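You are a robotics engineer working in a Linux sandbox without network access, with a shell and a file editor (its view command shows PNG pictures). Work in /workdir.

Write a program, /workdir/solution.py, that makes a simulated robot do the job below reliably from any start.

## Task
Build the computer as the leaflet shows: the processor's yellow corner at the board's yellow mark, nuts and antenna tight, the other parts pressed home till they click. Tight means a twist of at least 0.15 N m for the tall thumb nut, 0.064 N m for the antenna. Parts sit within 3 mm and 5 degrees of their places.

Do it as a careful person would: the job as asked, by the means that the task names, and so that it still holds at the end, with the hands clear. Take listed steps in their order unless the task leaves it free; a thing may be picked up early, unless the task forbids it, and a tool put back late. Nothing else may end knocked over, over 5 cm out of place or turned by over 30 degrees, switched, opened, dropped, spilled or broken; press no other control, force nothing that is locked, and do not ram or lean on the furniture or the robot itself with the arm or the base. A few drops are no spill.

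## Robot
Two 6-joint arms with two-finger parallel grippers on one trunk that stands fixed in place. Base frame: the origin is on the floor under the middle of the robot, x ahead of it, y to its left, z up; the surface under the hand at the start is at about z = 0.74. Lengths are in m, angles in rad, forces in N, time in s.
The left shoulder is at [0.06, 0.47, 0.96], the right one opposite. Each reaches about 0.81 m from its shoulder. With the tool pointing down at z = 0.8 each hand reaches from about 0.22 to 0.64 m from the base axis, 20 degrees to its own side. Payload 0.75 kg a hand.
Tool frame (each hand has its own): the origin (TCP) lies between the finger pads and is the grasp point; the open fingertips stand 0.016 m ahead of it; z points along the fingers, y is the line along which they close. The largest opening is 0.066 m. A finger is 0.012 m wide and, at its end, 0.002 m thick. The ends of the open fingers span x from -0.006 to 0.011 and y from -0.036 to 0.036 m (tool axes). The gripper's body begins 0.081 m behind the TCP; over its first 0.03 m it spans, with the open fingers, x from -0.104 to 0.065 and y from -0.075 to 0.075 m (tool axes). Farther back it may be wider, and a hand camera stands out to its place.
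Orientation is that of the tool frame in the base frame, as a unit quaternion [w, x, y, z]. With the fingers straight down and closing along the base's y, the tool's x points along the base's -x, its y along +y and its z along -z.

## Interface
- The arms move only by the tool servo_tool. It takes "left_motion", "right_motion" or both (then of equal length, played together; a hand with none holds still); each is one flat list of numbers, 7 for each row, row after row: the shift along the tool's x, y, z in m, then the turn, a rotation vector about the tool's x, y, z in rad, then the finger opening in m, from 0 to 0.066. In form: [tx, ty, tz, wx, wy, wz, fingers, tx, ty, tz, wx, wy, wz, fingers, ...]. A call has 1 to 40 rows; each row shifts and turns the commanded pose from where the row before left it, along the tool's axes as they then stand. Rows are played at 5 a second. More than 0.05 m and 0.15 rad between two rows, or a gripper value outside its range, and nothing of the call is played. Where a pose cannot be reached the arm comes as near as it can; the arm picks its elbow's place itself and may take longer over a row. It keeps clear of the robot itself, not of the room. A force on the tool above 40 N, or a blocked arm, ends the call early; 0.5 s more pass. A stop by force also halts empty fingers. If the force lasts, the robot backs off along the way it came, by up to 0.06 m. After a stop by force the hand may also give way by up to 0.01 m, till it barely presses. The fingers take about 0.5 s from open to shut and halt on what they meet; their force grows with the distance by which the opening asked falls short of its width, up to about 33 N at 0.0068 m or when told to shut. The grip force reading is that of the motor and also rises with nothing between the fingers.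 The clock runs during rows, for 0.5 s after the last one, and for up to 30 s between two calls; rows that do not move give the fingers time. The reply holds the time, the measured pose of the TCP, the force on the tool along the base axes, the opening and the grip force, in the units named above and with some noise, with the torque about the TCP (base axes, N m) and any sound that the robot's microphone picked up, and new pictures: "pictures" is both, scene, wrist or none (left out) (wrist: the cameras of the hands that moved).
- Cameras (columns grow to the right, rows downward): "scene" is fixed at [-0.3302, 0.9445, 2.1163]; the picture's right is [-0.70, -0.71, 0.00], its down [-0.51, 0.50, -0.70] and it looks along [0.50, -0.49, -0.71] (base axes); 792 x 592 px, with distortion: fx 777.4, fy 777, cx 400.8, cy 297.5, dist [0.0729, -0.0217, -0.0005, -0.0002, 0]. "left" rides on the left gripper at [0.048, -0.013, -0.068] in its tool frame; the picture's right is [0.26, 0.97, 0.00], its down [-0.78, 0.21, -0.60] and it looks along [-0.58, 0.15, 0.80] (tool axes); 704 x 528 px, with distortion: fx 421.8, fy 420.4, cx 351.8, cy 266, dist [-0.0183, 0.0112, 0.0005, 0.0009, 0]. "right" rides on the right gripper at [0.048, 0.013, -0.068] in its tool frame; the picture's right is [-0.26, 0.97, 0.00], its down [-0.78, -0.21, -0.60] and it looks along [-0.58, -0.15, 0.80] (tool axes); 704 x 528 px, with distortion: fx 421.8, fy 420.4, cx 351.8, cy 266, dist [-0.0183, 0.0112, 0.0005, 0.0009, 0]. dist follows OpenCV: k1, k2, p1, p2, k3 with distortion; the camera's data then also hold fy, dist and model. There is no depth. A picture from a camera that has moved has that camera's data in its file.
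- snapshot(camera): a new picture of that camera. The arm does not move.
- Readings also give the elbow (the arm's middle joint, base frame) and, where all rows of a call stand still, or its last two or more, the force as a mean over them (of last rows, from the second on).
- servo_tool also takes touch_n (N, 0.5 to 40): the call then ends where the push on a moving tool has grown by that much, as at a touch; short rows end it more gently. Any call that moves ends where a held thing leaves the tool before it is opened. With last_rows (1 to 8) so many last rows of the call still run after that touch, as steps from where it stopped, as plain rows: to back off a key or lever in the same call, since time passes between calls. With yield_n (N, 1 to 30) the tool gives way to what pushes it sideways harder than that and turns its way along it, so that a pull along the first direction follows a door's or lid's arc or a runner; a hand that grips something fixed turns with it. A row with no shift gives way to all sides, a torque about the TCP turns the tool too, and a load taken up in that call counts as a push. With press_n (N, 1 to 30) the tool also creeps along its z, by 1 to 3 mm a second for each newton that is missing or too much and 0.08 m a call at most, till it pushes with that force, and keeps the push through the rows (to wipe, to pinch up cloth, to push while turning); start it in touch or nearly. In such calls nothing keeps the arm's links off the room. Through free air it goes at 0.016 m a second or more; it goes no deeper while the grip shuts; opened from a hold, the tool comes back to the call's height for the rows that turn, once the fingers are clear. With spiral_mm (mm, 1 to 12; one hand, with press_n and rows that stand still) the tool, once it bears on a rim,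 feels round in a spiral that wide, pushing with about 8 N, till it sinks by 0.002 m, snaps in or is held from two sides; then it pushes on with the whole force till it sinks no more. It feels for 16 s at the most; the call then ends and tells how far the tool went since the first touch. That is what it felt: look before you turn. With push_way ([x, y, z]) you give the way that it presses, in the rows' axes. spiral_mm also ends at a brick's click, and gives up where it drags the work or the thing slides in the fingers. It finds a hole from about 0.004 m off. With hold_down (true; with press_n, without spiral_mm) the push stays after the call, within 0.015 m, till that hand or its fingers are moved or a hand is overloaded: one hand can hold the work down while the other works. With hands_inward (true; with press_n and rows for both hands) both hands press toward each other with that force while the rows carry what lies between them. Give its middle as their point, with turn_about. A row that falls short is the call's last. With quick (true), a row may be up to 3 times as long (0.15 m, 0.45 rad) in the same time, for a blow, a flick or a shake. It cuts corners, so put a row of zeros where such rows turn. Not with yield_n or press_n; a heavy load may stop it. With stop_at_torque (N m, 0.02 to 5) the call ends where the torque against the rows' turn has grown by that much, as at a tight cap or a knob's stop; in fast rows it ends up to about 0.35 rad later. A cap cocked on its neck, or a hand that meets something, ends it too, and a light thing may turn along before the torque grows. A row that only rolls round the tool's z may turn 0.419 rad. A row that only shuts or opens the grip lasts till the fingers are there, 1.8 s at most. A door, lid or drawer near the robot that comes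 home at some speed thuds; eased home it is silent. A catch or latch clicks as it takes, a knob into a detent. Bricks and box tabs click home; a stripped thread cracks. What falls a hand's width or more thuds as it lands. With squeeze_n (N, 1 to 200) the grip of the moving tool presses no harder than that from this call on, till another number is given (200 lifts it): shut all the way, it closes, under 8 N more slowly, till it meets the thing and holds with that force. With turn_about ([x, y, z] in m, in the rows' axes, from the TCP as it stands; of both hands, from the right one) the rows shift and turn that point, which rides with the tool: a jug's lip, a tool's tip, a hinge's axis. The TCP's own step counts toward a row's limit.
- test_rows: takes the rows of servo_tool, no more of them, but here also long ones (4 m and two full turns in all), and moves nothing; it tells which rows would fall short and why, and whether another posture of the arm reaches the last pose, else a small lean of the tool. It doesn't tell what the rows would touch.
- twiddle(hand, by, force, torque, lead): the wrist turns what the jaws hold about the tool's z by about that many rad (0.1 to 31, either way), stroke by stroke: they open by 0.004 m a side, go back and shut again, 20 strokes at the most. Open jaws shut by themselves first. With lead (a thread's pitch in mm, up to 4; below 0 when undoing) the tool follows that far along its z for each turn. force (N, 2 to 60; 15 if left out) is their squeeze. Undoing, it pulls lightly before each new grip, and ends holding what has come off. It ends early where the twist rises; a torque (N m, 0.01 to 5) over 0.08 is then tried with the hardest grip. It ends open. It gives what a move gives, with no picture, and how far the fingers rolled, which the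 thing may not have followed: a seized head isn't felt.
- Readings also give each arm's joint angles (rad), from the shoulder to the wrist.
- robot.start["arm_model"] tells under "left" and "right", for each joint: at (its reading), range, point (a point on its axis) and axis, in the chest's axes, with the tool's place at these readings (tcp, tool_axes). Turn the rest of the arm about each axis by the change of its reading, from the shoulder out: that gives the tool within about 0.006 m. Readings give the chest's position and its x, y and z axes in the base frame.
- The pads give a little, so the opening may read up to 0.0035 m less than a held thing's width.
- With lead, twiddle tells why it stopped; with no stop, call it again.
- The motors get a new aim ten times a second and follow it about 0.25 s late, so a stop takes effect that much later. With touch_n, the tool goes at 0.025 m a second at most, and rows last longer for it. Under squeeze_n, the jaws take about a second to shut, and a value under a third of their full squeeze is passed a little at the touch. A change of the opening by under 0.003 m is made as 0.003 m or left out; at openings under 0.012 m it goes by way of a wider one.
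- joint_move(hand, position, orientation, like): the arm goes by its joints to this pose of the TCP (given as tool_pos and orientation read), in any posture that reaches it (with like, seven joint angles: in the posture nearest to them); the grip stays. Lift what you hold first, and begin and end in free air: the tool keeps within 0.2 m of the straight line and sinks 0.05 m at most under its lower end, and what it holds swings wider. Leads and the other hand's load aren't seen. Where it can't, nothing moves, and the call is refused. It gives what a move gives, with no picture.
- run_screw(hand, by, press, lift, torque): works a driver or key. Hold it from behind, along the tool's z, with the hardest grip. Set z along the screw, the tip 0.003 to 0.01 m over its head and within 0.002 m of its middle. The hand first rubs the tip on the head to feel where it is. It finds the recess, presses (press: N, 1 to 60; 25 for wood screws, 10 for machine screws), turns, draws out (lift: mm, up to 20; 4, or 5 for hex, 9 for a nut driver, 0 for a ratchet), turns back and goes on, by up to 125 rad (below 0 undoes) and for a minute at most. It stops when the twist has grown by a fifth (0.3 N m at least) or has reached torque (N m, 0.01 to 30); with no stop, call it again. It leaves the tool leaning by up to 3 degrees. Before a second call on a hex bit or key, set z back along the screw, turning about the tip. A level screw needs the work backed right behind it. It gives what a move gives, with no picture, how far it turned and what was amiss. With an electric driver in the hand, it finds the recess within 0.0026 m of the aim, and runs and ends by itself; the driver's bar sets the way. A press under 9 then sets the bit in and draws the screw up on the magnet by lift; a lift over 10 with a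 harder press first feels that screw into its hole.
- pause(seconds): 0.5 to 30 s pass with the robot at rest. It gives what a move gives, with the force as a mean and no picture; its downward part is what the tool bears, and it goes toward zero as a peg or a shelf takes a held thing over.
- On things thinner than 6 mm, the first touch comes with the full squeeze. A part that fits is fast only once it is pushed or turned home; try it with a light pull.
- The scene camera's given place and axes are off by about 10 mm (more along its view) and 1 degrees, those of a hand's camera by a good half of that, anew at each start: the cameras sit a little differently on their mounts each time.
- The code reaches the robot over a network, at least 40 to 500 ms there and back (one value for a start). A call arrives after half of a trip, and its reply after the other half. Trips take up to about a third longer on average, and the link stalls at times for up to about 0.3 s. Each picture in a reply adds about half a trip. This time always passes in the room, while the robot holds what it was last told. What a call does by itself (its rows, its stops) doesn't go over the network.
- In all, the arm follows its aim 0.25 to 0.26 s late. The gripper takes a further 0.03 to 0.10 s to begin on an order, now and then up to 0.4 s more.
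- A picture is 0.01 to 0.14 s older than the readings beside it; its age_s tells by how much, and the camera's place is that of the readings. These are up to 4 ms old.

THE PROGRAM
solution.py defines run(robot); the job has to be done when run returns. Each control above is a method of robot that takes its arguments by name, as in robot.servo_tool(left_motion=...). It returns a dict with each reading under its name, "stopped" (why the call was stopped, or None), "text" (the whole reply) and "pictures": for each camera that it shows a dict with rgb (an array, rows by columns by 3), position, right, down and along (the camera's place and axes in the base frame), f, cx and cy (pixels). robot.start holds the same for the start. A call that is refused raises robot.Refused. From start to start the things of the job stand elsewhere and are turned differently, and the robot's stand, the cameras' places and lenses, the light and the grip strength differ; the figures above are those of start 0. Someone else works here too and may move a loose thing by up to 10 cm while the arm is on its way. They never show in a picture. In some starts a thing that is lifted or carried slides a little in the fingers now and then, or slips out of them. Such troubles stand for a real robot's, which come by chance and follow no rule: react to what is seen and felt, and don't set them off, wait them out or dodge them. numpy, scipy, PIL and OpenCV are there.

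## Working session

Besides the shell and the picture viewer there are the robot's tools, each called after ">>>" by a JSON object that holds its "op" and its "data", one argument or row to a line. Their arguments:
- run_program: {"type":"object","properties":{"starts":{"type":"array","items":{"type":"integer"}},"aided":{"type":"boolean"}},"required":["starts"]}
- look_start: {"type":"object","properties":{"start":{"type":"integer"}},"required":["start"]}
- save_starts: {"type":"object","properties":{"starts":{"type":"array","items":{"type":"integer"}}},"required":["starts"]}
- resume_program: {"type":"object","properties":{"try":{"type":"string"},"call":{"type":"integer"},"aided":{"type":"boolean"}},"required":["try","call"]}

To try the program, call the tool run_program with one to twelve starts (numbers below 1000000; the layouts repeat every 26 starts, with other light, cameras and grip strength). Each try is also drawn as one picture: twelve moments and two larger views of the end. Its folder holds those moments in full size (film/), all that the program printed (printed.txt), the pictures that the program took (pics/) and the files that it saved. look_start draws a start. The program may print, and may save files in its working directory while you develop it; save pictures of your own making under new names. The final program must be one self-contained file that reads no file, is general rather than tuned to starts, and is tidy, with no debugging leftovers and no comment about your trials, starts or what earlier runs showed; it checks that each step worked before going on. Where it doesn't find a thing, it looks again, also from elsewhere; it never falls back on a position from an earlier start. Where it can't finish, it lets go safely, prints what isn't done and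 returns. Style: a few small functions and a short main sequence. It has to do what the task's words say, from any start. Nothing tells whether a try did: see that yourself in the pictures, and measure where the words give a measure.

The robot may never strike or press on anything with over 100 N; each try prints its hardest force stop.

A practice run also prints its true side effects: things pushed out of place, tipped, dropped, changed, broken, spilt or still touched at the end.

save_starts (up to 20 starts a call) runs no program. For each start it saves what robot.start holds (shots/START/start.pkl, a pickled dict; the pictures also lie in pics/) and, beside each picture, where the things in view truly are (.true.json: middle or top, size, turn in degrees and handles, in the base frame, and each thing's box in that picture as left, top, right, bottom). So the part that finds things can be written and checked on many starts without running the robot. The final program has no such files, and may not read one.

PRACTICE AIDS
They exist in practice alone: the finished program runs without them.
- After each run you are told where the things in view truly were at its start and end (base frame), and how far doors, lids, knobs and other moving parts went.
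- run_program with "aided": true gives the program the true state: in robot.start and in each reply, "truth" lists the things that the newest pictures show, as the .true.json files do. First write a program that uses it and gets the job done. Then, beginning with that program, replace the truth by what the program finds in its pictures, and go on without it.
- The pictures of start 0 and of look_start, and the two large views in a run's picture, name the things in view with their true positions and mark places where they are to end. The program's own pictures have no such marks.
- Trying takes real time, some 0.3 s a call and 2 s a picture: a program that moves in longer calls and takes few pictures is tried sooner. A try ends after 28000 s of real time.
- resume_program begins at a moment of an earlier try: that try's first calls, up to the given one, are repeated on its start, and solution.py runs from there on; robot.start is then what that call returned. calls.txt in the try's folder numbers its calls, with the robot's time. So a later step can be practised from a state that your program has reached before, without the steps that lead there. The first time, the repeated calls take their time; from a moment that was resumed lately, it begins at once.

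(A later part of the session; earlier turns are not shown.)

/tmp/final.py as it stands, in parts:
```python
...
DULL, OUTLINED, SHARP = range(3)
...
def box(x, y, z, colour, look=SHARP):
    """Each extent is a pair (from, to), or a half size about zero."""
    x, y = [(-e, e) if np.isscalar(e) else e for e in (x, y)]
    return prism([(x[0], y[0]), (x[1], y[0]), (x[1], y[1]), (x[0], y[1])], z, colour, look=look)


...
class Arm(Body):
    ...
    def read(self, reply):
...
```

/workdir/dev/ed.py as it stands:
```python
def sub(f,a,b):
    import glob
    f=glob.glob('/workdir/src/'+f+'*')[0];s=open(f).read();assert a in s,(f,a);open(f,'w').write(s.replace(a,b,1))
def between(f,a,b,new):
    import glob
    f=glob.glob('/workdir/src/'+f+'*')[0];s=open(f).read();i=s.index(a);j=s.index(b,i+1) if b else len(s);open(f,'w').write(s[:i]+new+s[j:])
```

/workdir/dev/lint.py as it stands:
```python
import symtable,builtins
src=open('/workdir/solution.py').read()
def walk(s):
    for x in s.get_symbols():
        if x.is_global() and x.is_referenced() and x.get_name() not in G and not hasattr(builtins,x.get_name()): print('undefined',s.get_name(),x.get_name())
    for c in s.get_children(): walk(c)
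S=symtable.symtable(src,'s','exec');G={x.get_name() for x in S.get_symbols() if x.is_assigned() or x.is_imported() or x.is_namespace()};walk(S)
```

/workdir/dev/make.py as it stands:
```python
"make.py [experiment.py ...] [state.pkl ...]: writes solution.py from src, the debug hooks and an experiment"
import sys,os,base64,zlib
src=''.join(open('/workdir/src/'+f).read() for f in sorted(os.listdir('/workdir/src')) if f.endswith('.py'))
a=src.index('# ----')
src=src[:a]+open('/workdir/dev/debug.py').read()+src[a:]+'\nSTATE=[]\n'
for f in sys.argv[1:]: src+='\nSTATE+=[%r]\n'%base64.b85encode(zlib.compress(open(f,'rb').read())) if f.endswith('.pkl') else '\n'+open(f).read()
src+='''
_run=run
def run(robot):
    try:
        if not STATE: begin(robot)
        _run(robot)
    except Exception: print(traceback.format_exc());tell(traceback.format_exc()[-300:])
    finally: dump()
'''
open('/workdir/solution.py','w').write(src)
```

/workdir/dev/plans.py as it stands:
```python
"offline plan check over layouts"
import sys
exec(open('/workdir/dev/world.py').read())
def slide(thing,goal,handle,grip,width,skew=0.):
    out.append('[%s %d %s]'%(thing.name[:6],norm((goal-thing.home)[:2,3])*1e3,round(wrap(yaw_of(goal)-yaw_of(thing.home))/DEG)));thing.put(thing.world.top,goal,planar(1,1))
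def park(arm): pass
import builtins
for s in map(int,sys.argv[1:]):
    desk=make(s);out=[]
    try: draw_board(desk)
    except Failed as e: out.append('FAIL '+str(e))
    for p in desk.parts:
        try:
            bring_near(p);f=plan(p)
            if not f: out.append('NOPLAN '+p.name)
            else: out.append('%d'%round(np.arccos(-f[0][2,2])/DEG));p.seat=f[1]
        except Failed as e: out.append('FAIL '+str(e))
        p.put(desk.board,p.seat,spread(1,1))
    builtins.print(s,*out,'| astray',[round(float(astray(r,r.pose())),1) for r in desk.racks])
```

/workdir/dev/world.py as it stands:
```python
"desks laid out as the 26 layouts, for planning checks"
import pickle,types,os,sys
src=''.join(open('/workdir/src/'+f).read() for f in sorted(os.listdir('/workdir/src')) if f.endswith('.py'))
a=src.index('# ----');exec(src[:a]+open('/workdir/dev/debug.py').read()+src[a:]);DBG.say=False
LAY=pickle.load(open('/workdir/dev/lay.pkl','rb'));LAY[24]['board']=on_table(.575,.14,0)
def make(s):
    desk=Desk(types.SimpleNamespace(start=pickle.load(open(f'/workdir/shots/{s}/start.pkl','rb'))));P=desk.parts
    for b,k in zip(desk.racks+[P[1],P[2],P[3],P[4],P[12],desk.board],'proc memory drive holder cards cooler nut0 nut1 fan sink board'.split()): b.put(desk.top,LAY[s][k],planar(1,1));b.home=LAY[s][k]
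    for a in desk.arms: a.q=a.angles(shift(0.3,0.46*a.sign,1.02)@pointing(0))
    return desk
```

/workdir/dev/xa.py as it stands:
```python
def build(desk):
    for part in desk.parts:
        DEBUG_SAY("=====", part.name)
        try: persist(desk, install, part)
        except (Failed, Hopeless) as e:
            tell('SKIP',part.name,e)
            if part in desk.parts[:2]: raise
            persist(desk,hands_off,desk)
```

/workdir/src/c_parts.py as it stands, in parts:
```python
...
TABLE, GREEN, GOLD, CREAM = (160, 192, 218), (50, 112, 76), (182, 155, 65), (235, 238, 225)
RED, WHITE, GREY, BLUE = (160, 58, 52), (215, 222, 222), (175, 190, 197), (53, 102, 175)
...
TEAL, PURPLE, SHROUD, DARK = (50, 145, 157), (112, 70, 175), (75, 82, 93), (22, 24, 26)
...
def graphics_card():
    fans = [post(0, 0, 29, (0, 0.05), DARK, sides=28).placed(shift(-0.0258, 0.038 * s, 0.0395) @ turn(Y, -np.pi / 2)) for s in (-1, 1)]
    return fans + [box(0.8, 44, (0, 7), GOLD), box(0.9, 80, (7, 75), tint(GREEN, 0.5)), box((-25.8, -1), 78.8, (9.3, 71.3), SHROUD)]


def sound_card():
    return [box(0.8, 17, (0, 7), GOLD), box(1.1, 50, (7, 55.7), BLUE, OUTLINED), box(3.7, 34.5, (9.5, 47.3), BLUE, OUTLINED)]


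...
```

```bash
cd /workdir && python3 - <<'E'
exec(open('/workdir/dev/ed.py').read())
sub('c','box((-25.8, -1), 78.8, (9.3, 71.3), SHROUD)','box((-25.8, -1), 79.7, (9.3, 71.8), SHROUD)')
sub('c','box(0.8, 17, (0, 7), GOLD), box(1.1, 50, (7, 55.7), BLUE, OUTLINED), box(3.7, 34.5, (9.5, 47.3), BLUE, OUTLINED)','box(0.8, 16.6, (0, 7), GOLD), box(0.9, 49.7, (7, 55.7), BLUE, OUTLINED), box(3.8, 34.9, (8.3, 46.3), BLUE, OUTLINED)')
E
python3 dev/make.py dev/xa.py; python3 dev/lint.py; (python3 dev/plans.py $(seq 0 2 25) > /tmp/a.txt & python3 dev/plans.py $(seq 1 2 25) > /tmp/b.txt; wait; sort -n /tmp/a.txt /tmp/b.txt | cut -c1-220)
```

```text
0 [board 180 0] 35 45 15 0 15 15 0 20 0 25 15 0 10 0 [card r 40 -24] 45 25 | astray [0.0, 0.0, 0.0, 0.0, 1.0]
1 [board 140 0] 25 20 10 5 15 5 0 5 0 30 25 5 10 0 [card r 20 -18] 45 35 | astray [0.0, 0.0, 0.0, 0.0, 0.7]
2 [holder 27 0] [board 171 0] 20 35 15 10 45 15 0 15 0 30 20 5 10 0 [card r 40 -18] 45 35 | astray [0.0, 0.0, 0.0, 0.6, 0.9]
3 [holder 27 12] [board 170 0] 15 [cooler 40 24] 40 15 5 25 20 5 25 5 5 5 0 5 5 [card r 40 -24] 30 20 | astray [0.0, 0.0, 0.0, 0.6, 1.0]
4 [board 130 0] 40 25 15 5 15 10 0 20 0 20 15 5 0 0 [card r 20 -6] 40 25 | astray [0.0, 0.0, 0.0, 0.0, 0.4]
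5 [board 180 0] 20 20 10 0 25 15 0 20 0 5 0 5 10 5 [card r 40 -36] 30 [card r 20 0] 10 | astray [0.0, 0.0, 0.0, 0.0, 0.4]
6 [board 180 0] 25 15 15 0 10 20 5 25 5 5 5 5 10 5 [card r 20 -18] 35 15 | astray [0.0, 0.0, 0.0, 0.0, 0.7]
7 [board 130 0] 35 30 15 0 35 10 0 20 0 20 15 0 0 0 [card r 60 -36] 35 [card r 20 -18] 25 | astray [0.0, 0.0, 0.0, 0.0, 0.7]
8 [holder 16 0] [board 140 0] 40 25 5 5 15 15 10 15 10 30 20 10 5 0 [card r 50 -42] 45 [card r 36 -18] 35 | astray [0.0, 0.0, 0.0, 0.4, 0.8]
9 [board 180 0] 40 60 15 0 20 15 5 20 5 25 15 5 10 0 [card r 40 -30] 45 [card r 20 -12] 30 | astray [0.0, 0.0, 0.0, 0.0, 0.5]
10 [holder 36 0] [board 171 0] 25 10 10 0 15 5 5 0 5 30 20 5 5 0 [card r 20 -18] 45 35 | astray [0.0, 0.0, 0.0, 0.8, 0.7]
11 [holder 16 0] [board 180 0] 15 15 15 0 25 20 0 20 0 5 5 5 10 5 [card r 40 -18] 30 15 | astray [0.0, 0.0, 0.0, 0.4, 0.9]
12 [board 130 0] 15 [cooler 40 -18] 40 15 5 25 15 5 20 5 20 15 0 5 0 [card r 20 -12] 45 25 | astray [0.0, 0.0, 0.0, 0.0, 0.5]
13 [holder 31 -12] [board 202 0] 30 35 15 10 40 15 0 20 0 15 10 0 0 5 [card r 40 -24] 40 25 | astray [0.0, 0.0, 0.0, 0.7, 1.0]
14 [holder 50 -12] [board 152 -10] 15 35 10 0 15 10 0 15 0 10 5 0 5 10 [card r 59 -36] 30 [card r 20 -12] 25 | astray [0.0, 0.0, 0.0, 1.1, 0.5]
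15 [board 229 0] 25 25 15 5 45 15 5 25 5 15 15 5 10 5 [card r 29 -54] 60 [card r 36 -24] 30 | astray [0.0, 0.0, 0.0, 0.0, 1.0]
16 [board 140 0] 50 25 0 5 25 5 0 5 0 35 25 5 10 0 [card r 20 -18] 45 35 | astray [0.0, 0.0, 0.0, 0.0, 0.7]
17 [holder 23 12] [board 120 0] 10 55 15 10 20 20 10 25 5 25 20 10 15 0 [card r 20 -18] 40 30 | astray [0.0, 0.0, 0.0, 0.6, 0.7]
18 [holder 12 0] [board 180 0] 25 30 15 10 35 15 0 15 0 20 15 5 5 0 [card r 36 -24] 45 30 | astray [0.0, 0.0, 0.0, 0.3, 1.0]
19 [board 130 0] 10 20 10 0 15 10 5 10 5 35 25 5 15 0 [card r 40 -18] 45 35 | astray [0.0, 0.0, 0.0, 0.0, 0.9]
20 [holder 44 -12] [board 120 0] 20 [cooler 40 0] 35 15 10 40 15 0 20 0 20 15 5 5 0 [card r 20 -18] 45 30 | astray [0.0, 0.0, 0.0, 1.0, 0.7]
21 [board 130 0] 25 25 10 0 20 15 0 20 0 20 15 0 5 0 [card r 36 -30] 40 [card r 20 0] 30 | astray [0.0, 0.0, 0.0, 0.0, 0.4]
22 [holder 16 0] [board 140 0] 30 20 10 5 45 10 5 15 5 35 25 5 10 0 [card r 20 -12] 50 35 | astray [0.0, 0.0, 0.0, 0.4, 0.5]
23 [holder 27 12] [board 202 -5] 20 20 20 5 40 15 0 20 0 15 10 0 0 10 [card r 59 -36] 60 [card r 40 -18] 30 | astray [0.0, 0.0, 0.0, 0.6, 0.9]
24 [holder 21 0] [board 130 0] 20 [cooler 40 -18] 40 10 5 30 5 0 10 0 35 25 15 15 5 [card r 20 -12] 45 35 | astray [0.0, 0.0, 0.0, 0.5, 0.5]
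25 [holder 20 12] [board 140 0] 40 30 10 5 25 5 0 5 0 30 20 10 10 0 [card r 40 -36] 45 [card r 20 -12] 35 | astray [0.0, 0.0, 0.0, 0.5, 0.5]
```

>>> {"op": "run_program", "data": {
  "starts": [223,261,262,265,266,269,271,272,274,277,279,281],
  "aided": true
}}

```text
start 223: the program ran to its end; ended at 1778 s after 1012 calls; force stops 0; side effects: none; picture: runs/058_start223/film.png
truly, at the start (base frame, m): processor middle [0.649, 0.233, 0.759], turned -113.0 degrees; cooler middle [0.674, 0.324, 0.754], turned -98.0 degrees; tall thumb nut middle [0.508, 0.45, 0.76], turned -105.0 degrees; tall thumb nut middle [0.51, 0.407, 0.76], turned -53.0 degrees; cooler fan middle [0.743, 0.438, 0.748], turned -58.0 degrees; red memory stick middle [0.515, 0.284, 0.763], turned -87.0 degrees; white memory stick middle [0.513, 0.322, 0.763], turned -87.0 degrees; white memory stick middle [0.517, 0.246, 0.763], turned -87.0 degrees; red memory stick middle [0.52, 0.208, 0.763], turned -87.0 degrees; graphics card middle [0.734, -0.275, 0.782], turned -86.0 degrees; sound card middle [0.684, -0.278, 0.773], turned -86.0 degrees; teal drive middle [0.58, -0.222, 0.794], turned -79.0 degrees; teal drive middle [0.59, -0.269, 0.794], turned -79.0 degrees; purple heat sink middle [0.45, -0.284, 0.748], turned -101.0 degrees; yellow flash stick middle [0.351, -0.181, 0.77], turned -74.0 degrees; antenna middle [0.367, -0.239, 0.801], turned -74.0 degrees
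truly, at the end (base frame, m): cooler middle [0.392, 0.047, 0.783], turned -89.0 degrees; tall thumb nut middle [0.438, 0.047, 0.793], turned -139.0 degrees; tall thumb nut middle [0.346, 0.046, 0.793], turned -124.0 degrees; cooler fan middle [0.392, 0.047, 0.805], turned -89.0 degrees; red memory stick middle [0.389, 0.127, 0.778], turned -90.0 degrees; white memory stick middle [0.389, 0.104, 0.778], turned -90.0 degrees; white memory stick middle [0.39, -0.012, 0.778], turned -89.0 degrees; red memory stick middle [0.39, -0.035, 0.778], turned -89.0 degrees; graphics card middle [0.289, 0.066, 0.798], turned -89.0 degrees; sound card middle [0.698, -0.277, 0.773], turned -138.0 degrees; teal drive middle [0.412, -0.09, 0.801], turned -89.0 degrees; teal drive middle [0.412, -0.121, 0.801], turned -90.0 degrees; purple heat sink middle [0.27, -0.05, 0.768], turned -89.0 degrees; yellow flash stick middle [0.312, -0.109, 0.777], turned -90.0 degrees; antenna middle [0.252, -0.109, 0.808], turned -131.0 degrees; antenna holder middle [0.357, -0.212, 0.751], turned -76.0 degrees
912 mishap the fingers have missed the sound card
929 mishap the fingers have missed the sound card
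946 mishap the fingers have missed the sound card
962 mishap the fingers have missed the sound card
981 mishap the fingers have missed the sound card
998 mishap the fingers have missed the sound card
SKIP sound card the fingers have missed the sound card
Not done: sound card
calls 1012 pictures 228 clock 1777.7 cpu 81

start 261: the program ran to its end; ended at 2055 s after 1099 calls; force stops 0; side effects: none; picture: runs/058_start261/film.png
truly, at the start (base frame, m): processor middle [0.682, 0.311, 0.759], turned -102.0 degrees; cooler middle [0.678, 0.437, 0.754], turned -90.0 degrees; tall thumb nut middle [0.57, 0.554, 0.76], turned -60.0 degrees; tall thumb nut middle [0.396, 0.415, 0.76], turned -106.0 degrees; cooler fan middle [0.643, 0.566, 0.748], turned -106.0 degrees; red memory stick middle [0.517, 0.412, 0.763], turned -84.0 degrees; white memory stick middle [0.513, 0.45, 0.763], turned -84.0 degrees; white memory stick middle [0.521, 0.374, 0.763], turned -84.0 degrees; red memory stick middle [0.525, 0.337, 0.763], turned -84.0 degrees; graphics card middle [0.67, -0.21, 0.782], turned -94.0 degrees; sound card middle [0.621, -0.207, 0.773], turned -94.0 degrees; teal drive middle [0.506, -0.12, 0.794], turned -90.0 degrees; teal drive middle [0.506, -0.168, 0.794], turned -90.0 degrees; purple heat sink middle [0.544, -0.268, 0.748], turned -66.0 degrees; yellow flash stick middle [0.379, -0.154, 0.77], turned -117.0 degrees; antenna middle [0.352, -0.208, 0.801], turned -117.0 degrees
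truly, at the end (base frame, m): cooler middle [0.411, 0.145, 0.783], turned -89.0 degrees; tall thumb nut middle [0.458, 0.145, 0.793], turned -105.0 degrees; tall thumb nut middle [0.366, 0.144, 0.793], turned -177.0 degrees; cooler fan middle [0.411, 0.145, 0.805], turned -89.0 degrees; red memory stick middle [0.409, 0.225, 0.778], turned -89.0 degrees; white memory stick middle [0.41, 0.202, 0.778], turned -89.0 degrees; white memory stick middle [0.411, 0.086, 0.778], turned -89.0 degrees; red memory stick middle [0.411, 0.063, 0.778], turned -89.0 degrees; graphics card middle [0.309, 0.163, 0.798], turned -89.0 degrees; sound card middle [0.647, -0.214, 0.773], turned -132.0 degrees; teal drive middle [0.434, 0.009, 0.801], turned -90.0 degrees; teal drive middle [0.434, -0.022, 0.801], turned -89.0 degrees; purple heat sink middle [0.291, 0.047, 0.768], turned -89.0 degrees; yellow flash stick middle [0.334, -0.011, 0.777], turned -89.0 degrees; antenna middle [0.274, -0.012, 0.808], turned -109.0 degrees; memory holder middle [0.515, 0.395, 0.75], turned -83.0 degrees
886 mishap the fingers have missed the sound card
906 mishap the fingers have missed the sound card
926 mishap the fingers have missed the sound card
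942 mishap the fingers have missed the sound card
1001 mishap the fingers have missed the sound card
1015 mishap the fingers have missed the sound card
1034 mishap the fingers have missed the sound card
1047 mishap the fingers have missed the sound card
1065 mishap the fingers have missed the sound card
1085 mishap the fingers have missed the sound card
SKIP sound card the fingers have missed the sound card
Not done: sound card
calls 1099 pictures 237 clock 2054.5 cpu 81

start 262: the program ran to its end; ended at 2021 s after 1079 calls; force stops 5, the hardest at 40 N; side effects: none; picture: runs/058_start262/film.png
truly, at the start (base frame, m): processor middle [0.622, 0.287, 0.759], turned -73.0 degrees; cooler middle [0.738, 0.364, 0.754], turned -84.0 degrees; tall thumb nut middle [0.508, 0.501, 0.76], turned -90.0 degrees; tall thumb nut middle [0.632, 0.463, 0.76], turned -102.0 degrees; cooler fan middle [0.745, 0.471, 0.748], turned -59.0 degrees; red memory stick middle [0.463, 0.364, 0.763], turned -80.0 degrees; white memory stick middle [0.456, 0.401, 0.763], turned -80.0 degrees; white memory stick middle [0.47, 0.326, 0.763], turned -80.0 degrees; red memory stick middle [0.477, 0.289, 0.763], turned -80.0 degrees; graphics card middle [0.704, -0.275, 0.782], turned -101.0 degrees; sound card middle [0.655, -0.266, 0.773], turned -101.0 degrees; teal drive middle [0.544, -0.157, 0.794], turned -94.0 degrees; teal drive middle [0.541, -0.205, 0.794], turned -94.0 degrees; purple heat sink middle [0.554, -0.337, 0.748], turned -123.0 degrees; yellow flash stick middle [0.327, -0.081, 0.77], turned -95.0 degrees; antenna middle [0.321, -0.141, 0.801], turned -95.0 degrees
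truly, at the end (base frame, m): cooler middle [0.45, 0.102, 0.783], turned -89.0 degrees; tall thumb nut middle [0.496, 0.101, 0.793], turned 114.0 degrees; tall thumb nut middle [0.404, 0.101, 0.793], turned 178.0 degrees; cooler fan middle [0.45, 0.102, 0.805], turned 179.0 degrees; red memory stick middle [0.448, 0.182, 0.778], turned -90.0 degrees; white memory stick middle [0.448, 0.159, 0.778], turned -90.0 degrees; white memory stick middle [0.449, 0.043, 0.779], turned 90.0 degrees; red memory stick middle [0.449, 0.02, 0.778], turned 91.0 degrees; graphics card middle [0.761, -0.332, 0.753], turned -132.0 degrees; sound card middle [0.644, -0.249, 0.773], turned -124.0 degrees; teal drive middle [0.471, -0.066, 0.801], turned -90.0 degrees; teal drive middle [0.471, -0.035, 0.801], turned -89.0 degrees; purple heat sink middle [0.329, 0.005, 0.768], turned -90.0 degrees; yellow flash stick middle [0.371, -0.054, 0.777], turned -90.0 degrees; antenna middle [0.311, -0.054, 0.808], turned -99.0 degrees; memory holder middle [0.462, 0.346, 0.75], turned -80.0 degrees
136 mishap I have lost the cooler
905 mishap the fingers have missed the sound card
923 mishap the fingers have missed the sound card
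942 mishap the fingers have missed the sound card
960 mishap the fingers have missed the sound card
984 mishap the right arm does not get through
992 mishap the right arm does not get through
SKIP graphics card the right arm does not get through
1017 mishap I have lost the card rack
SKIP sound card I cannot find the card rack
Not done: graphics card, sound card
calls 1079 pictures 236 clock 2020.5 cpu 100

start 265: the program ran to its end; ended at 1995 s after 1012 calls; force stops 3, the hardest at 40 N; side effects: none; picture: runs/058_start265/film.png
truly, at the start (base frame, m): processor middle [0.622, 0.237, 0.759], turned -98.0 degrees; cooler middle [0.645, 0.319, 0.754], turned -98.0 degrees; tall thumb nut middle [0.558, 0.42, 0.76], turned -73.0 degrees; tall thumb nut middle [0.463, 0.436, 0.76], turned -96.0 degrees; cooler fan middle [0.693, 0.409, 0.748], turned -101.0 degrees; red memory stick middle [0.474, 0.307, 0.763], turned -96.0 degrees; white memory stick middle [0.478, 0.345, 0.763], turned -96.0 degrees; white memory stick middle [0.47, 0.269, 0.763], turned -96.0 degrees; red memory stick middle [0.466, 0.231, 0.763], turned -96.0 degrees; graphics card middle [0.663, -0.276, 0.782], turned -66.0 degrees; sound card middle [0.618, -0.297, 0.773], turned -66.0 degrees; teal drive middle [0.488, -0.222, 0.794], turned -92.0 degrees; teal drive middle [0.487, -0.27, 0.794], turned -92.0 degrees; purple heat sink middle [0.486, -0.335, 0.748], turned -79.0 degrees; yellow flash stick middle [0.378, -0.192, 0.77], turned -70.0 degrees; antenna middle [0.398, -0.249, 0.801], turned -70.0 degrees
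truly, at the end (base frame, m): cooler middle [0.393, 0.043, 0.783], turned -88.0 degrees; tall thumb nut middle [0.45, 0.163, 0.759], turned -62.0 degrees; tall thumb nut middle [0.439, 0.044, 0.793], turned 101.0 degrees; cooler fan middle [0.393, 0.043, 0.805], turned -88.0 degrees; red memory stick middle [0.391, 0.124, 0.778], turned -89.0 degrees; white memory stick middle [0.391, 0.101, 0.778], turned -90.0 degrees; white memory stick middle [0.392, -0.015, 0.778], turned 91.0 degrees; red memory stick middle [0.392, -0.038, 0.778], turned 91.0 degrees; graphics card middle [0.291, 0.062, 0.798], turned -89.0 degrees; sound card middle [0.243, 0.076, 0.788], turned -89.0 degrees; teal drive middle [0.415, -0.093, 0.801], turned -89.0 degrees; teal drive middle [0.415, -0.124, 0.801], turned -89.0 degrees; purple heat sink middle [0.272, -0.054, 0.768], turned -89.0 degrees; yellow flash stick middle [0.315, -0.112, 0.777], turned -89.0 degrees; antenna middle [0.255, -0.113, 0.808], turned -119.0 degrees; memory holder middle [0.468, 0.291, 0.75], turned -96.0 degrees
295 mishap I have lost the thumb nut
SKIP thumb nut I cannot find the thumb nut
Not done: thumb nut
calls 1012 pictures 273 clock 1994.9 cpu 132

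start 266: the program ran to its end; ended at 1905 s after 975 calls; force stops 0; side effects: none; picture: runs/058_start266/film.png
truly, at the start (base frame, m): processor middle [0.645, 0.212, 0.759], turned -108.0 degrees; cooler middle [0.605, 0.324, 0.754], turned -96.0 degrees; tall thumb nut middle [0.641, 0.413, 0.76], turned -113.0 degrees; tall thumb nut middle [0.49, 0.41, 0.76], turned -116.0 degrees; cooler fan middle [0.594, 0.478, 0.748], turned -100.0 degrees; red memory stick middle [0.422, 0.313, 0.763], turned -85.0 degrees; white memory stick middle [0.419, 0.351, 0.763], turned -85.0 degrees; white memory stick middle [0.426, 0.276, 0.763], turned -85.0 degrees; red memory stick middle [0.429, 0.238, 0.763], turned -85.0 degrees; graphics card middle [0.67, -0.311, 0.782], turned -94.0 degrees; sound card middle [0.621, -0.308, 0.773], turned -94.0 degrees; teal drive middle [0.515, -0.223, 0.794], turned -72.0 degrees; teal drive middle [0.53, -0.269, 0.794], turned -72.0 degrees; purple heat sink middle [0.476, -0.349, 0.748], turned -92.0 degrees; yellow flash stick middle [0.38, -0.195, 0.77], turned -58.0 degrees; antenna middle [0.412, -0.246, 0.801], turned -58.0 degrees
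truly, at the end (base frame, m): cooler middle [0.392, 0.047, 0.783], turned -90.0 degrees; tall thumb nut middle [0.347, 0.046, 0.793], turned 148.0 degrees; tall thumb nut middle [0.439, 0.046, 0.793], turned 110.0 degrees; cooler fan middle [0.392, 0.047, 0.805], turned -89.0 degrees; red memory stick middle [0.39, 0.127, 0.778], turned -90.0 degrees; white memory stick middle [0.391, 0.104, 0.778], turned -90.0 degrees; white memory stick middle [0.391, -0.012, 0.779], turned 91.0 degrees; red memory stick middle [0.391, -0.035, 0.779], turned 91.0 degrees; graphics card middle [0.29, 0.065, 0.798], turned -90.0 degrees; sound card middle [0.243, 0.081, 0.788], turned -89.0 degrees; teal drive middle [0.413, -0.09, 0.801], turned -90.0 degrees; teal drive middle [0.413, -0.121, 0.801], turned -90.0 degrees; purple heat sink middle [0.271, -0.051, 0.768], turned -89.0 degrees; yellow flash stick middle [0.313, -0.109, 0.778], turned -91.0 degrees; antenna middle [0.253, -0.11, 0.808], turned -103.0 degrees; memory holder middle [0.42, 0.298, 0.75], turned -84.0 degrees
The computer is built.
calls 975 pictures 240 clock 1904.9 cpu 91

start 269: the program ran to its end; ended at 1917 s after 1018 calls; force stops 1, the hardest at 40 N; side effects: none; picture: runs/058_start269/film.png
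truly, at the start (base frame, m): processor middle [0.73, 0.291, 0.759], turned -88.0 degrees; cooler middle [0.789, 0.381, 0.754], turned -78.0 degrees; tall thumb nut middle [0.484, 0.494, 0.76], turned -85.0 degrees; tall thumb nut middle [0.46, 0.424, 0.76], turned -92.0 degrees; cooler fan middle [0.679, 0.48, 0.748], turned -78.0 degrees; red memory stick middle [0.564, 0.346, 0.763], turned -91.0 degrees; white memory stick middle [0.564, 0.384, 0.763], turned -91.0 degrees; white memory stick middle [0.563, 0.308, 0.763], turned -91.0 degrees; red memory stick middle [0.563, 0.27, 0.763], turned -91.0 degrees; graphics card middle [0.698, -0.264, 0.782], turned -84.0 degrees; sound card middle [0.648, -0.269, 0.773], turned -84.0 degrees; teal drive middle [0.551, -0.159, 0.794], turned -96.0 degrees; teal drive middle [0.546, -0.206, 0.794], turned -96.0 degrees; purple heat sink middle [0.558, -0.299, 0.748], turned -97.0 degrees; yellow flash stick middle [0.351, -0.155, 0.77], turned -73.0 degrees; antenna middle [0.368, -0.213, 0.801], turned -73.0 degrees
truly, at the end (base frame, m): cooler middle [0.452, 0.097, 0.783], turned -89.0 degrees; tall thumb nut middle [0.498, 0.096, 0.793], turned -35.0 degrees; tall thumb nut middle [0.406, 0.095, 0.793], turned 176.0 degrees; cooler fan middle [0.452, 0.097, 0.805], turned -179.0 degrees; red memory stick middle [0.449, 0.177, 0.778], turned -89.0 degrees; white memory stick middle [0.449, 0.154, 0.779], turned -89.0 degrees; white memory stick middle [0.451, 0.038, 0.778], turned -89.0 degrees; red memory stick middle [0.451, 0.015, 0.779], turned -89.0 degrees; graphics card middle [0.349, 0.114, 0.798], turned -89.0 degrees; sound card middle [0.611, -0.25, 0.773], turned -114.0 degrees; teal drive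 middle [0.474, -0.04, 0.801], turned -89.0 degrees; teal drive middle [0.474, -0.071, 0.801], turned -89.0 degrees; purple heat sink middle [0.331, -0.002, 0.768], turned -89.0 degrees; yellow flash stick middle [0.374, -0.06, 0.777], turned -88.0 degrees; antenna middle [0.314, -0.061, 0.808], turned -76.0 degrees; memory holder middle [0.559, 0.328, 0.75], turned -90.0 degrees
916 mishap the fingers have missed the sound card
935 mishap the fingers have missed the sound card
953 mishap the fingers have missed the sound card
971 mishap the fingers have missed the sound card
990 mishap the fingers have missed the sound card
1004 mishap the fingers have missed the sound card
SKIP sound card the fingers have missed the sound card
Not done: sound card
calls 1018 pictures 223 clock 1917.3 cpu 85

start 271: the program ran to its end; ended at 1942 s after 1034 calls; force stops 0; side effects: none; picture: runs/058_start271/film.png
truly, at the start (base frame, m): processor middle [0.573, 0.242, 0.759], turned -92.0 degrees; cooler middle [0.609, 0.324, 0.754], turned -77.0 degrees; tall thumb nut middle [0.466, 0.443, 0.76], turned -88.0 degrees; tall thumb nut middle [0.499, 0.392, 0.76], turned -86.0 degrees; cooler fan middle [0.703, 0.437, 0.748], turned -92.0 degrees; red memory stick middle [0.45, 0.298, 0.763], turned -91.0 degrees; white memory stick middle [0.451, 0.336, 0.763], turned -91.0 degrees; white memory stick middle [0.45, 0.26, 0.763], turned -91.0 degrees; red memory stick middle [0.449, 0.222, 0.763], turned -91.0 degrees; graphics card middle [0.682, -0.328, 0.782], turned -91.0 degrees; sound card middle [0.633, -0.327, 0.773], turned -91.0 degrees; teal drive middle [0.513, -0.224, 0.794], turned -84.0 degrees; teal drive middle [0.518, -0.271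, 0.794], turned -84.0 degrees; purple heat sink middle [0.397, -0.284, 0.748], turned -91.0 degrees; yellow flash stick middle [0.365, -0.158, 0.77], turned -90.0 degrees; antenna middle [0.365, -0.218, 0.801], turned -90.0 degrees
truly, at the end (base frame, m): cooler middle [0.404, 0.044, 0.783], turned -89.0 degrees; tall thumb nut middle [0.358, 0.043, 0.793], turned -162.0 degrees; tall thumb nut middle [0.45, 0.044, 0.793], turned 169.0 degrees; cooler fan middle [0.404, 0.044, 0.805], turned -89.0 degrees; red memory stick middle [0.402, 0.124, 0.779], turned -89.0 degrees; white memory stick middle [0.402, 0.101, 0.778], turned -89.0 degrees; white memory stick middle [0.403, -0.015, 0.778], turned 91.0 degrees; red memory stick middle [0.404, -0.038, 0.778], turned 91.0 degrees; graphics card middle [0.302, 0.062, 0.798], turned -89.0 degrees; sound card middle [0.254, 0.077, 0.788], turned -89.0 degrees; teal drive middle [0.426, -0.093, 0.801], turned -90.0 degrees; teal drive middle [0.427, -0.124, 0.801], turned -89.0 degrees; purple heat sink middle [0.284, -0.054, 0.768], turned -89.0 degrees; yellow flash stick middle [0.326, -0.113, 0.777], turned -89.0 degrees; antenna middle [0.266, -0.114, 0.808], turned -145.0 degrees; memory holder middle [0.445, 0.282, 0.75], turned -90.0 degrees
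The computer is built.
calls 1034 pictures 273 clock 1942.2 cpu 87

start 272: the program ran to its end; ended at 1799 s after 1008 calls; force stops 0; side effects: none; picture: runs/058_start272/film.png
truly, at the start (base frame, m): processor middle [0.588, 0.275, 0.759], turned -104.0 degrees; cooler middle [0.762, 0.348, 0.754], turned -55.0 degrees; tall thumb nut middle [0.643, 0.406, 0.76], turned -60.0 degrees; tall thumb nut middle [0.557, 0.491, 0.76], turned -92.0 degrees; cooler fan middle [0.687, 0.505, 0.748], turned -119.0 degrees; red memory stick middle [0.425, 0.344, 0.763], turned -67.0 degrees; white memory stick middle [0.41, 0.38, 0.763], turned -67.0 degrees; white memory stick middle [0.44, 0.309, 0.763], turned -67.0 degrees; red memory stick middle [0.455, 0.274, 0.763], turned -67.0 degrees; graphics card middle [0.68, -0.238, 0.782], turned -104.0 degrees; sound card middle [0.632, -0.226, 0.773], turned -104.0 degrees; teal drive middle [0.508, -0.173, 0.794], turned -79.0 degrees; teal drive middle [0.516, -0.221, 0.794], turned -79.0 degrees; purple heat sink middle [0.509, -0.292, 0.748], turned -74.0 degrees; yellow flash stick middle [0.397, -0.186, 0.77], turned -111.0 degrees; antenna middle [0.376, -0.242, 0.801], turned -111.0 degrees
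truly, at the end (base frame, m): cooler middle [0.44, 0.093, 0.783], turned -89.0 degrees; tall thumb nut middle [0.394, 0.091, 0.793], turned -172.0 degrees; tall thumb nut middle [0.486, 0.092, 0.793], turned -165.0 degrees; cooler fan middle [0.44, 0.093, 0.805], turned -88.0 degrees; red memory stick middle [0.437, 0.173, 0.778], turned -89.0 degrees; white memory stick middle [0.437, 0.15, 0.778], turned -89.0 degrees; white memory stick middle [0.439, 0.034, 0.779], turned 91.0 degrees; red memory stick middle [0.439, 0.011, 0.778], turned 91.0 degrees; graphics card middle [0.681, -0.238, 0.782], turned -103.0 degrees; sound card middle [0.29, 0.125, 0.788], turned -89.0 degrees; teal drive middle [0.462, -0.044, 0.801], turned -89.0 degrees; teal drive middle [0.462, -0.075, 0.801], turned -89.0 degrees; purple heat sink middle [0.319, -0.005, 0.768], turned -89.0 degrees; yellow flash stick middle [0.362, -0.064, 0.777], turned -89.0 degrees; antenna middle [0.302, -0.065, 0.808], turned -103.0 degrees; memory holder middle [0.426, 0.333, 0.75], turned -67.0 degrees
101 mishap I have lost the cooler
857 mishap the fingers have missed the sound card
875 mishap the fingers have missed the sound card
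893 mishap the fingers have missed the sound card
913 mishap the fingers have missed the sound card
931 mishap the fingers have missed the sound card
947 mishap the fingers have missed the sound card
SKIP graphics card the fingers have missed the sound card
Not done: graphics card
calls 1008 pictures 224 clock 1799.3 cpu 78

start 274: the program ran to its end; ended at 2013 s after 1022 calls; force stops 0; side effects: none; picture: runs/058_start274/film.png
truly, at the start (base frame, m): processor middle [0.625, 0.292, 0.759], turned -88.0 degrees; cooler middle [0.733, 0.331, 0.754], turned -89.0 degrees; tall thumb nut middle [0.582, 0.396, 0.76], turned -104.0 degrees; tall thumb nut middle [0.446, 0.402, 0.76], turned -102.0 degrees; cooler fan middle [0.652, 0.438, 0.748], turned -73.0 degrees; red memory stick middle [0.466, 0.295, 0.763], turned -102.0 degrees; white memory stick middle [0.474, 0.332, 0.763], turned -102.0 degrees; white memory stick middle [0.458, 0.258, 0.763], turned -102.0 degrees; red memory stick middle [0.45, 0.221, 0.763], turned -102.0 degrees; graphics card middle [0.684, -0.291, 0.782], turned -71.0 degrees; sound card middle [0.637, -0.307, 0.773], turned -71.0 degrees; teal drive middle [0.519, -0.229, 0.794], turned -107.0 degrees; teal drive middle [0.505, -0.275, 0.794], turned -107.0 degrees; purple heat sink middle [0.493, -0.388, 0.748], turned -111.0 degrees; yellow flash stick middle [0.343, -0.097, 0.77], turned -105.0 degrees; antenna middle [0.328, -0.155, 0.801], turned -105.0 degrees
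truly, at the end (base frame, m): cooler middle [0.426, 0.073, 0.783], turned -93.0 degrees; tall thumb nut middle [0.381, 0.075, 0.793], turned 175.0 degrees; tall thumb nut middle [0.472, 0.069, 0.793], turned 108.0 degrees; cooler fan middle [0.426, 0.073, 0.805], turned -93.0 degrees; red memory stick middle [0.429, 0.153, 0.778], turned -94.0 degrees; white memory stick middle [0.428, 0.13, 0.779], turned -94.0 degrees; white memory stick middle [0.421, 0.014, 0.778], turned 87.0 degrees; red memory stick middle [0.42, -0.009, 0.778], turned 87.0 degrees; graphics card middle [0.325, 0.098, 0.798], turned -93.0 degrees; sound card middle [0.279, 0.116, 0.788], turned -93.0 degrees; teal drive middle [0.437, -0.096, 0.801], turned -93.0 degrees; teal drive middle [0.439, -0.065, 0.801], turned -93.0 degrees; purple heat sink middle [0.299, -0.017, 0.768], turned -93.0 degrees; yellow flash stick middle [0.338, -0.078, 0.777], turned -91.0 degrees; antenna middle [0.278, -0.075, 0.808], turned -79.0 degrees; memory holder middle [0.458, 0.282, 0.75], turned -102.0 degrees
85 mishap the board has not come along
The computer is built.
calls 1022 pictures 235 clock 2012.4 cpu 91

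start 277: the program ran to its end; ended at 324 s after 166 calls; force stops 0; side effects: none; picture: runs/058_start277/film.png
truly, at the start (base frame, m): processor middle [0.567, 0.31, 0.759], turned -113.0 degrees; cooler middle [0.77, 0.352, 0.754], turned -76.0 degrees; tall thumb nut middle [0.495, 0.499, 0.76], turned -104.0 degrees; tall thumb nut middle [0.601, 0.446, 0.76], turned -93.0 degrees; cooler fan middle [0.659, 0.387, 0.748], turned -83.0 degrees; red memory stick middle [0.368, 0.349, 0.763], turned -64.0 degrees; white memory stick middle [0.352, 0.383, 0.763], turned -64.0 degrees; white memory stick middle [0.385, 0.315, 0.763], turned -64.0 degrees; red memory stick middle [0.401, 0.28, 0.763], turned -64.0 degrees; graphics card middle [0.661, -0.257, 0.782], turned -89.0 degrees; sound card middle [0.611, -0.259, 0.773], turned -89.0 degrees; teal drive middle [0.524, -0.132, 0.794], turned -90.0 degrees; teal drive middle [0.524, -0.18, 0.794], turned -90.0 degrees; purple heat sink middle [0.378, -0.305, 0.748], turned -125.0 degrees; yellow flash stick middle [0.299, -0.091, 0.77], turned -67.0 degrees; antenna middle [0.322, -0.146, 0.801], turned -67.0 degrees
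truly, at the end (base frame, m): 
111 mishap I have lost the processor
SKIP processor I cannot find the processor
Stopped: I cannot find the processor
Not done: processor, cooler, thumb nut, thumb nut, fan, white memory stick, white memory stick, red memory stick, red memory stick, drive, drive, flash stick, heat sink, antenna, graphics card, sound card
calls 166 pictures 47 clock 323.8 cpu 48

start 279: the program ran to its end; ended at 2242 s after 1015 calls; force stops 0; side effects: none; picture: runs/058_start279/film.png
truly, at the start (base frame, m): processor middle [0.607, 0.332, 0.759], turned -111.0 degrees; cooler middle [0.661, 0.44, 0.754], turned -94.0 degrees; tall thumb nut middle [0.447, 0.55, 0.76], turned -80.0 degrees; tall thumb nut middle [0.499, 0.495, 0.76], turned -82.0 degrees; cooler fan middle [0.641, 0.554, 0.748], turned -74.0 degrees; red memory stick middle [0.45, 0.37, 0.763], turned -89.0 degrees; white memory stick middle [0.449, 0.408, 0.763], turned -89.0 degrees; white memory stick middle [0.451, 0.332, 0.763], turned -89.0 degrees; red memory stick middle [0.452, 0.294, 0.763], turned -89.0 degrees; graphics card middle [0.653, -0.232, 0.782], turned -86.0 degrees; sound card middle [0.604, -0.236, 0.773], turned -86.0 degrees; teal drive middle [0.503, -0.093, 0.794], turned -86.0 degrees; teal drive middle [0.507, -0.141, 0.794], turned -86.0 degrees; purple heat sink middle [0.516, -0.226, 0.748], turned -111.0 degrees; yellow flash stick middle [0.351, -0.112, 0.77], turned -105.0 degrees; antenna middle [0.336, -0.17, 0.801], turned -105.0 degrees
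truly, at the end (base frame, m): cooler middle [0.432, 0.143, 0.783], turned -90.0 degrees; tall thumb nut middle [0.386, 0.142, 0.793], turned -122.0 degrees; tall thumb nut middle [0.478, 0.143, 0.793], turned -75.0 degrees; cooler fan middle [0.432, 0.143, 0.805], turned -89.0 degrees; red memory stick middle [0.43, 0.224, 0.778], turned -90.0 degrees; white memory stick middle [0.43, 0.201, 0.779], turned -90.0 degrees; white memory stick middle [0.43, 0.085, 0.778], turned 91.0 degrees; red memory stick middle [0.431, 0.062, 0.778], turned 91.0 degrees; graphics card middle [0.33, 0.162, 0.798], turned -90.0 degrees; sound card middle [0.282, 0.178, 0.788], turned -89.0 degrees; teal drive middle [0.453, 0.007, 0.801], turned -90.0 degrees; teal drive middle [0.453, -0.024, 0.801], turned -90.0 degrees; purple heat sink middle [0.311, 0.046, 0.768], turned -90.0 degrees; yellow flash stick middle [0.353, -0.012, 0.777], turned -90.0 degrees; antenna middle [0.293, -0.013, 0.808], turned -113.0 degrees; memory holder middle [0.446, 0.353, 0.75], turned -89.0 degrees
The computer is built.
calls 1015 pictures 252 clock 2242.1 cpu 90

start 281: the program ran to its end; ended at 1901 s after 953 calls; force stops 0; side effects: none; picture: runs/058_start281/film.png
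truly, at the start (base frame, m): processor middle [0.665, 0.266, 0.759], turned -84.0 degrees; cooler middle [0.674, 0.372, 0.754], turned -83.0 degrees; tall thumb nut middle [0.559, 0.486, 0.76], turned -98.0 degrees; tall thumb nut middle [0.505, 0.489, 0.76], turned -115.0 degrees; cooler fan middle [0.639, 0.462, 0.748], turned -53.0 degrees; red memory stick middle [0.487, 0.34, 0.763], turned -99.0 degrees; white memory stick middle [0.493, 0.378, 0.763], turned -99.0 degrees; white memory stick middle [0.482, 0.303, 0.763], turned -99.0 degrees; red memory stick middle [0.476, 0.265, 0.763], turned -99.0 degrees; graphics card middle [0.676, -0.203, 0.782], turned -87.0 degrees; sound card middle [0.626, -0.206, 0.773], turned -87.0 degrees; teal drive middle [0.519, -0.162, 0.794], turned -86.0 degrees; teal drive middle [0.522, -0.21, 0.794], turned -86.0 degrees; purple heat sink middle [0.497, -0.306, 0.748], turned -62.0 degrees; yellow flash stick middle [0.373, -0.218, 0.77], turned -73.0 degrees; antenna middle [0.391, -0.275, 0.801], turned -73.0 degrees
truly, at the end (base frame, m): cooler middle [0.441, 0.092, 0.783], turned -89.0 degrees; tall thumb nut middle [0.487, 0.092, 0.793], turned -140.0 degrees; tall thumb nut middle [0.395, 0.091, 0.793], turned 175.0 degrees; cooler fan middle [0.441, 0.092, 0.805], turned -89.0 degrees; red memory stick middle [0.438, 0.173, 0.778], turned -89.0 degrees; white memory stick middle [0.438, 0.15, 0.778], turned -90.0 degrees; white memory stick middle [0.439, 0.034, 0.778], turned 91.0 degrees; red memory stick middle [0.44, 0.011, 0.778], turned 91.0 degrees; graphics card middle [0.338, 0.111, 0.798], turned -89.0 degrees; sound card middle [0.29, 0.126, 0.788], turned -89.0 degrees; teal drive middle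 [0.462, -0.044, 0.801], turned -90.0 degrees; teal drive middle [0.462, -0.075, 0.801], turned -89.0 degrees; purple heat sink middle [0.32, -0.005, 0.768], turned -90.0 degrees; yellow flash stick middle [0.362, -0.064, 0.777], turned -89.0 degrees; antenna middle [0.302, -0.064, 0.808], turned -47.0 degrees; memory holder middle [0.48, 0.324, 0.75], turned -99.0 degrees
76 mishap I have lost the processor
The computer is built.
calls 953 pictures 229 clock 1900.8 cpu 81
```

```bash
cd /workdir && for s in 223 261 262 269 272; do echo "== $s"; grep -n "move card\|^shut\|mishap\|at grip" runs/058_start$s/say.txt | awk -F: '{print}' | grep -B3 "mishap the fingers have missed" | head -9 | cut -c1-170; done; sed -n '/^def grips/,/^def seats/p;/^def shut_on/,/^def pick/p' src/j_taking.py
```

```text
== 223
1003:   . move card rack 1.8949 [ -0.  -48.4  51.5  23.5 -23.5  87.8] 0.0 [-21.9 -28.7  -0.   -0.    0.  -24. ]
1009:   . at grip [ 0.2 -0.   0.6 -0.1 -0.1  0.1]
1010:shut # 912 p [ 665.1 -309.   795.1] lag [ 0.  5. -2.  1.  2.  0.] F [-5.3 -1.2  4. ] gap 1.2
1011:912 mishap the fingers have missed the sound card
--
1013:   . move card rack 1.8984 [ -0.  -48.4  51.5  23.5 -23.5  87.8] 0.0 [-21.9 -28.7  -0.   -0.    0.  -24. ]
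1019:   . at grip [-1.   0.3 -0.2 -0.1 -0.   0.2]
1020:shut # 929 p [ 665.6 -308.2  797.1] lag [-1.  5.  2. -0. -1.  2.] F [-9.1 -0.7  3.3] gap 1.2
1021:929 mishap the fingers have missed the sound card
== 261
989:   . move card rack 1.8265 [ -0.  -47.7  51.5  23.5 -23.5  87.8] -10.0 [-17.9 -31.3  -0.   -0.    0.  -18. ]
995:   . at grip [-0.6 -1.1  0.1 -0.2 -0.1  0.1]
996:shut # 886 p [ 626.3 -250.2  798.2] lag [-1.  4.  3.  1. -2.  7.] F [-4.7 -1.3  3.9] gap 1.0
997:886 mishap the fingers have missed the sound card
--
999:   . move card rack 1.8309 [ -0.  -47.7  51.5  23.5 -23.5  87.8] -10.0 [-17.9 -31.3  -0.   -0.    0.  -18. ]
1006:   . at grip [ 1.1  0.8  1.2  0.1 -0.1 -0.1]
1007:shut # 906 p [ 624.  -249.8  796.2] lag [ 0.  4.  2.  1. -5.  7.] F [-8.4 -2.3  2.1] gap 1.0
1008:906 mishap the fingers have missed the sound card
== 262
1013:   . move card rack 1.8098 [ -0.  -47.7  51.5  23.5 -23.5  87.8] -10.0 [-39.3  -7.6   0.    0.    0.  -18. ]
1020:   . at grip [ 0.3  0.3  0.3  0.3 -0.   0.3]
1021:shut # 905 p [ 643.3 -312.6  794.3] lag [-2.  4. -2. -6.  3. 23.] F [-9.6 -1.8  3.7] gap 1.4
1022:905 mishap the fingers have missed the sound card
--
1024:   . move card rack 1.8386 [ -0.  -47.7  51.5  23.5 -23.5  87.8] -10.0 [-39.3  -7.6   0.    0.    0.  -18. ]
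1031:   . at grip [ 0.6  0.1  0.4 -0.1  0.1  0.2]
1032:shut # 923 p [ 642.5 -312.2  794.8] lag [-1.  5. -2.  0.  0. 12.] F [-3.1 -0.5  2.1] gap 1.0
1033:923 mishap the fingers have missed the sound card
== 269
1079:   . move card rack 1.6436 [ -0.  -46.9  51.6  19.6 -19.6  88.4] 0.0 [-19.9   2.3  -0.    0.   -0.  -12. ]
1085:   . at grip [-0.3 -0.5 -0.4  0.1 -0.1  0.3]
1086:shut # 916 p [ 588.8 -291.3  795.4] lag [ 1.  4.  2. -3. -2. 12.] F [-4.8 -0.9  5.5] gap 1.0
1087:916 mishap the fingers have missed the sound card
--
1089:   . move card rack 1.6 [ -0.  -46.9  51.6  19.6 -19.6  88.4] 0.0 [-19.9   2.3  -0.    0.   -0.  -12. ]
1095:   . at grip [ 0.4  0.6  0.9  0.1  0.1 -0.1]
1096:shut # 935 p [ 589.  -290.8  794.8] lag [-0.  5. -1. -1.  1.  7.] F [-11.2  -1.5   1.4] gap 1.0
1097:935 mishap the fingers have missed the sound card
== 272
959:   . move card rack 1.3174 [ -0.  -45.3  51.5  15.7 -15.7  89. ] 0.0 [-19.3  -5.1  -0.   -0.   -0.  -12. ]
965:   . at grip [ 0.6  0.5 -0.1  0.1  0.1 -0.3]
966:shut # 857 p [ 610.5 -280.7  794.7] lag [ 0.  5. -1. -1.  0.  4.] F [-11.7  -3.1   1.8] gap 1.0
967:857 mishap the fingers have missed the sound card
--
969:   . move card rack 1.3491 [ -0.  -45.3  51.5  15.7 -15.7  89. ] 0.0 [-19.3  -5.1  -0.   -0.   -0.  -12. ]
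976:   . at grip [ 0.2 -0.8 -1.   0.1 -0.  -0.1]
977:shut # 875 p [ 612.7 -280.1  795.9] lag [-1.  5.  1.  0. -0.  1.] F [-2.8  0.   4.1] gap 1.0
978:875 mishap the fingers have missed the sound card
def grips(thing, height, at_end=False):
    """The poses of the tool, in a thing's frame, that hold it across its narrow way, with their lean and the width held."""
    for heading in np.arange(0, 360, 90 if thing.turns else 30) * DEG:
        along, across, _ = (thing.section(height) @ rot(Z * heading)).T
        across = across[along < along.min() + 0.02] if at_end else across
        if np.ptp(across) < thing.width + MM:
            point = rot(Z * heading) @ ((along.min() + 7 * MM) * at_end, (across.min() + across.max()) / 2, height)
            for lean in np.arange(-35, 66, 5) * DEG:
                on_axis = shift(z=height + PAD) @ pointing(heading, lean) @ shift(z=PAD - TIP[2])
                yield pinch(point, heading, lean) if thing.turns else on_axis, lean, np.ptp(across)


def seats(part):
def shut_on(thing, width, excess):
    """Grips a thing of that width. On a wide one the fingers first stop short, so that a miss does not sweep it away."""
    arm = thing.arm
    for gap in ((width - 7 * MM) * (width > 0.015), 0):
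        arm.fingers(gap)
        st("shut", thing.arm)
        if arm.gap < max(EMPTY, width - 4.5 * MM):
            break
    if not max(EMPTY, width - 4.5 * MM) < arm.gap < width + excess:
        raise Failed("the fingers have missed the " + thing.name)


def pick(part, grip):
```

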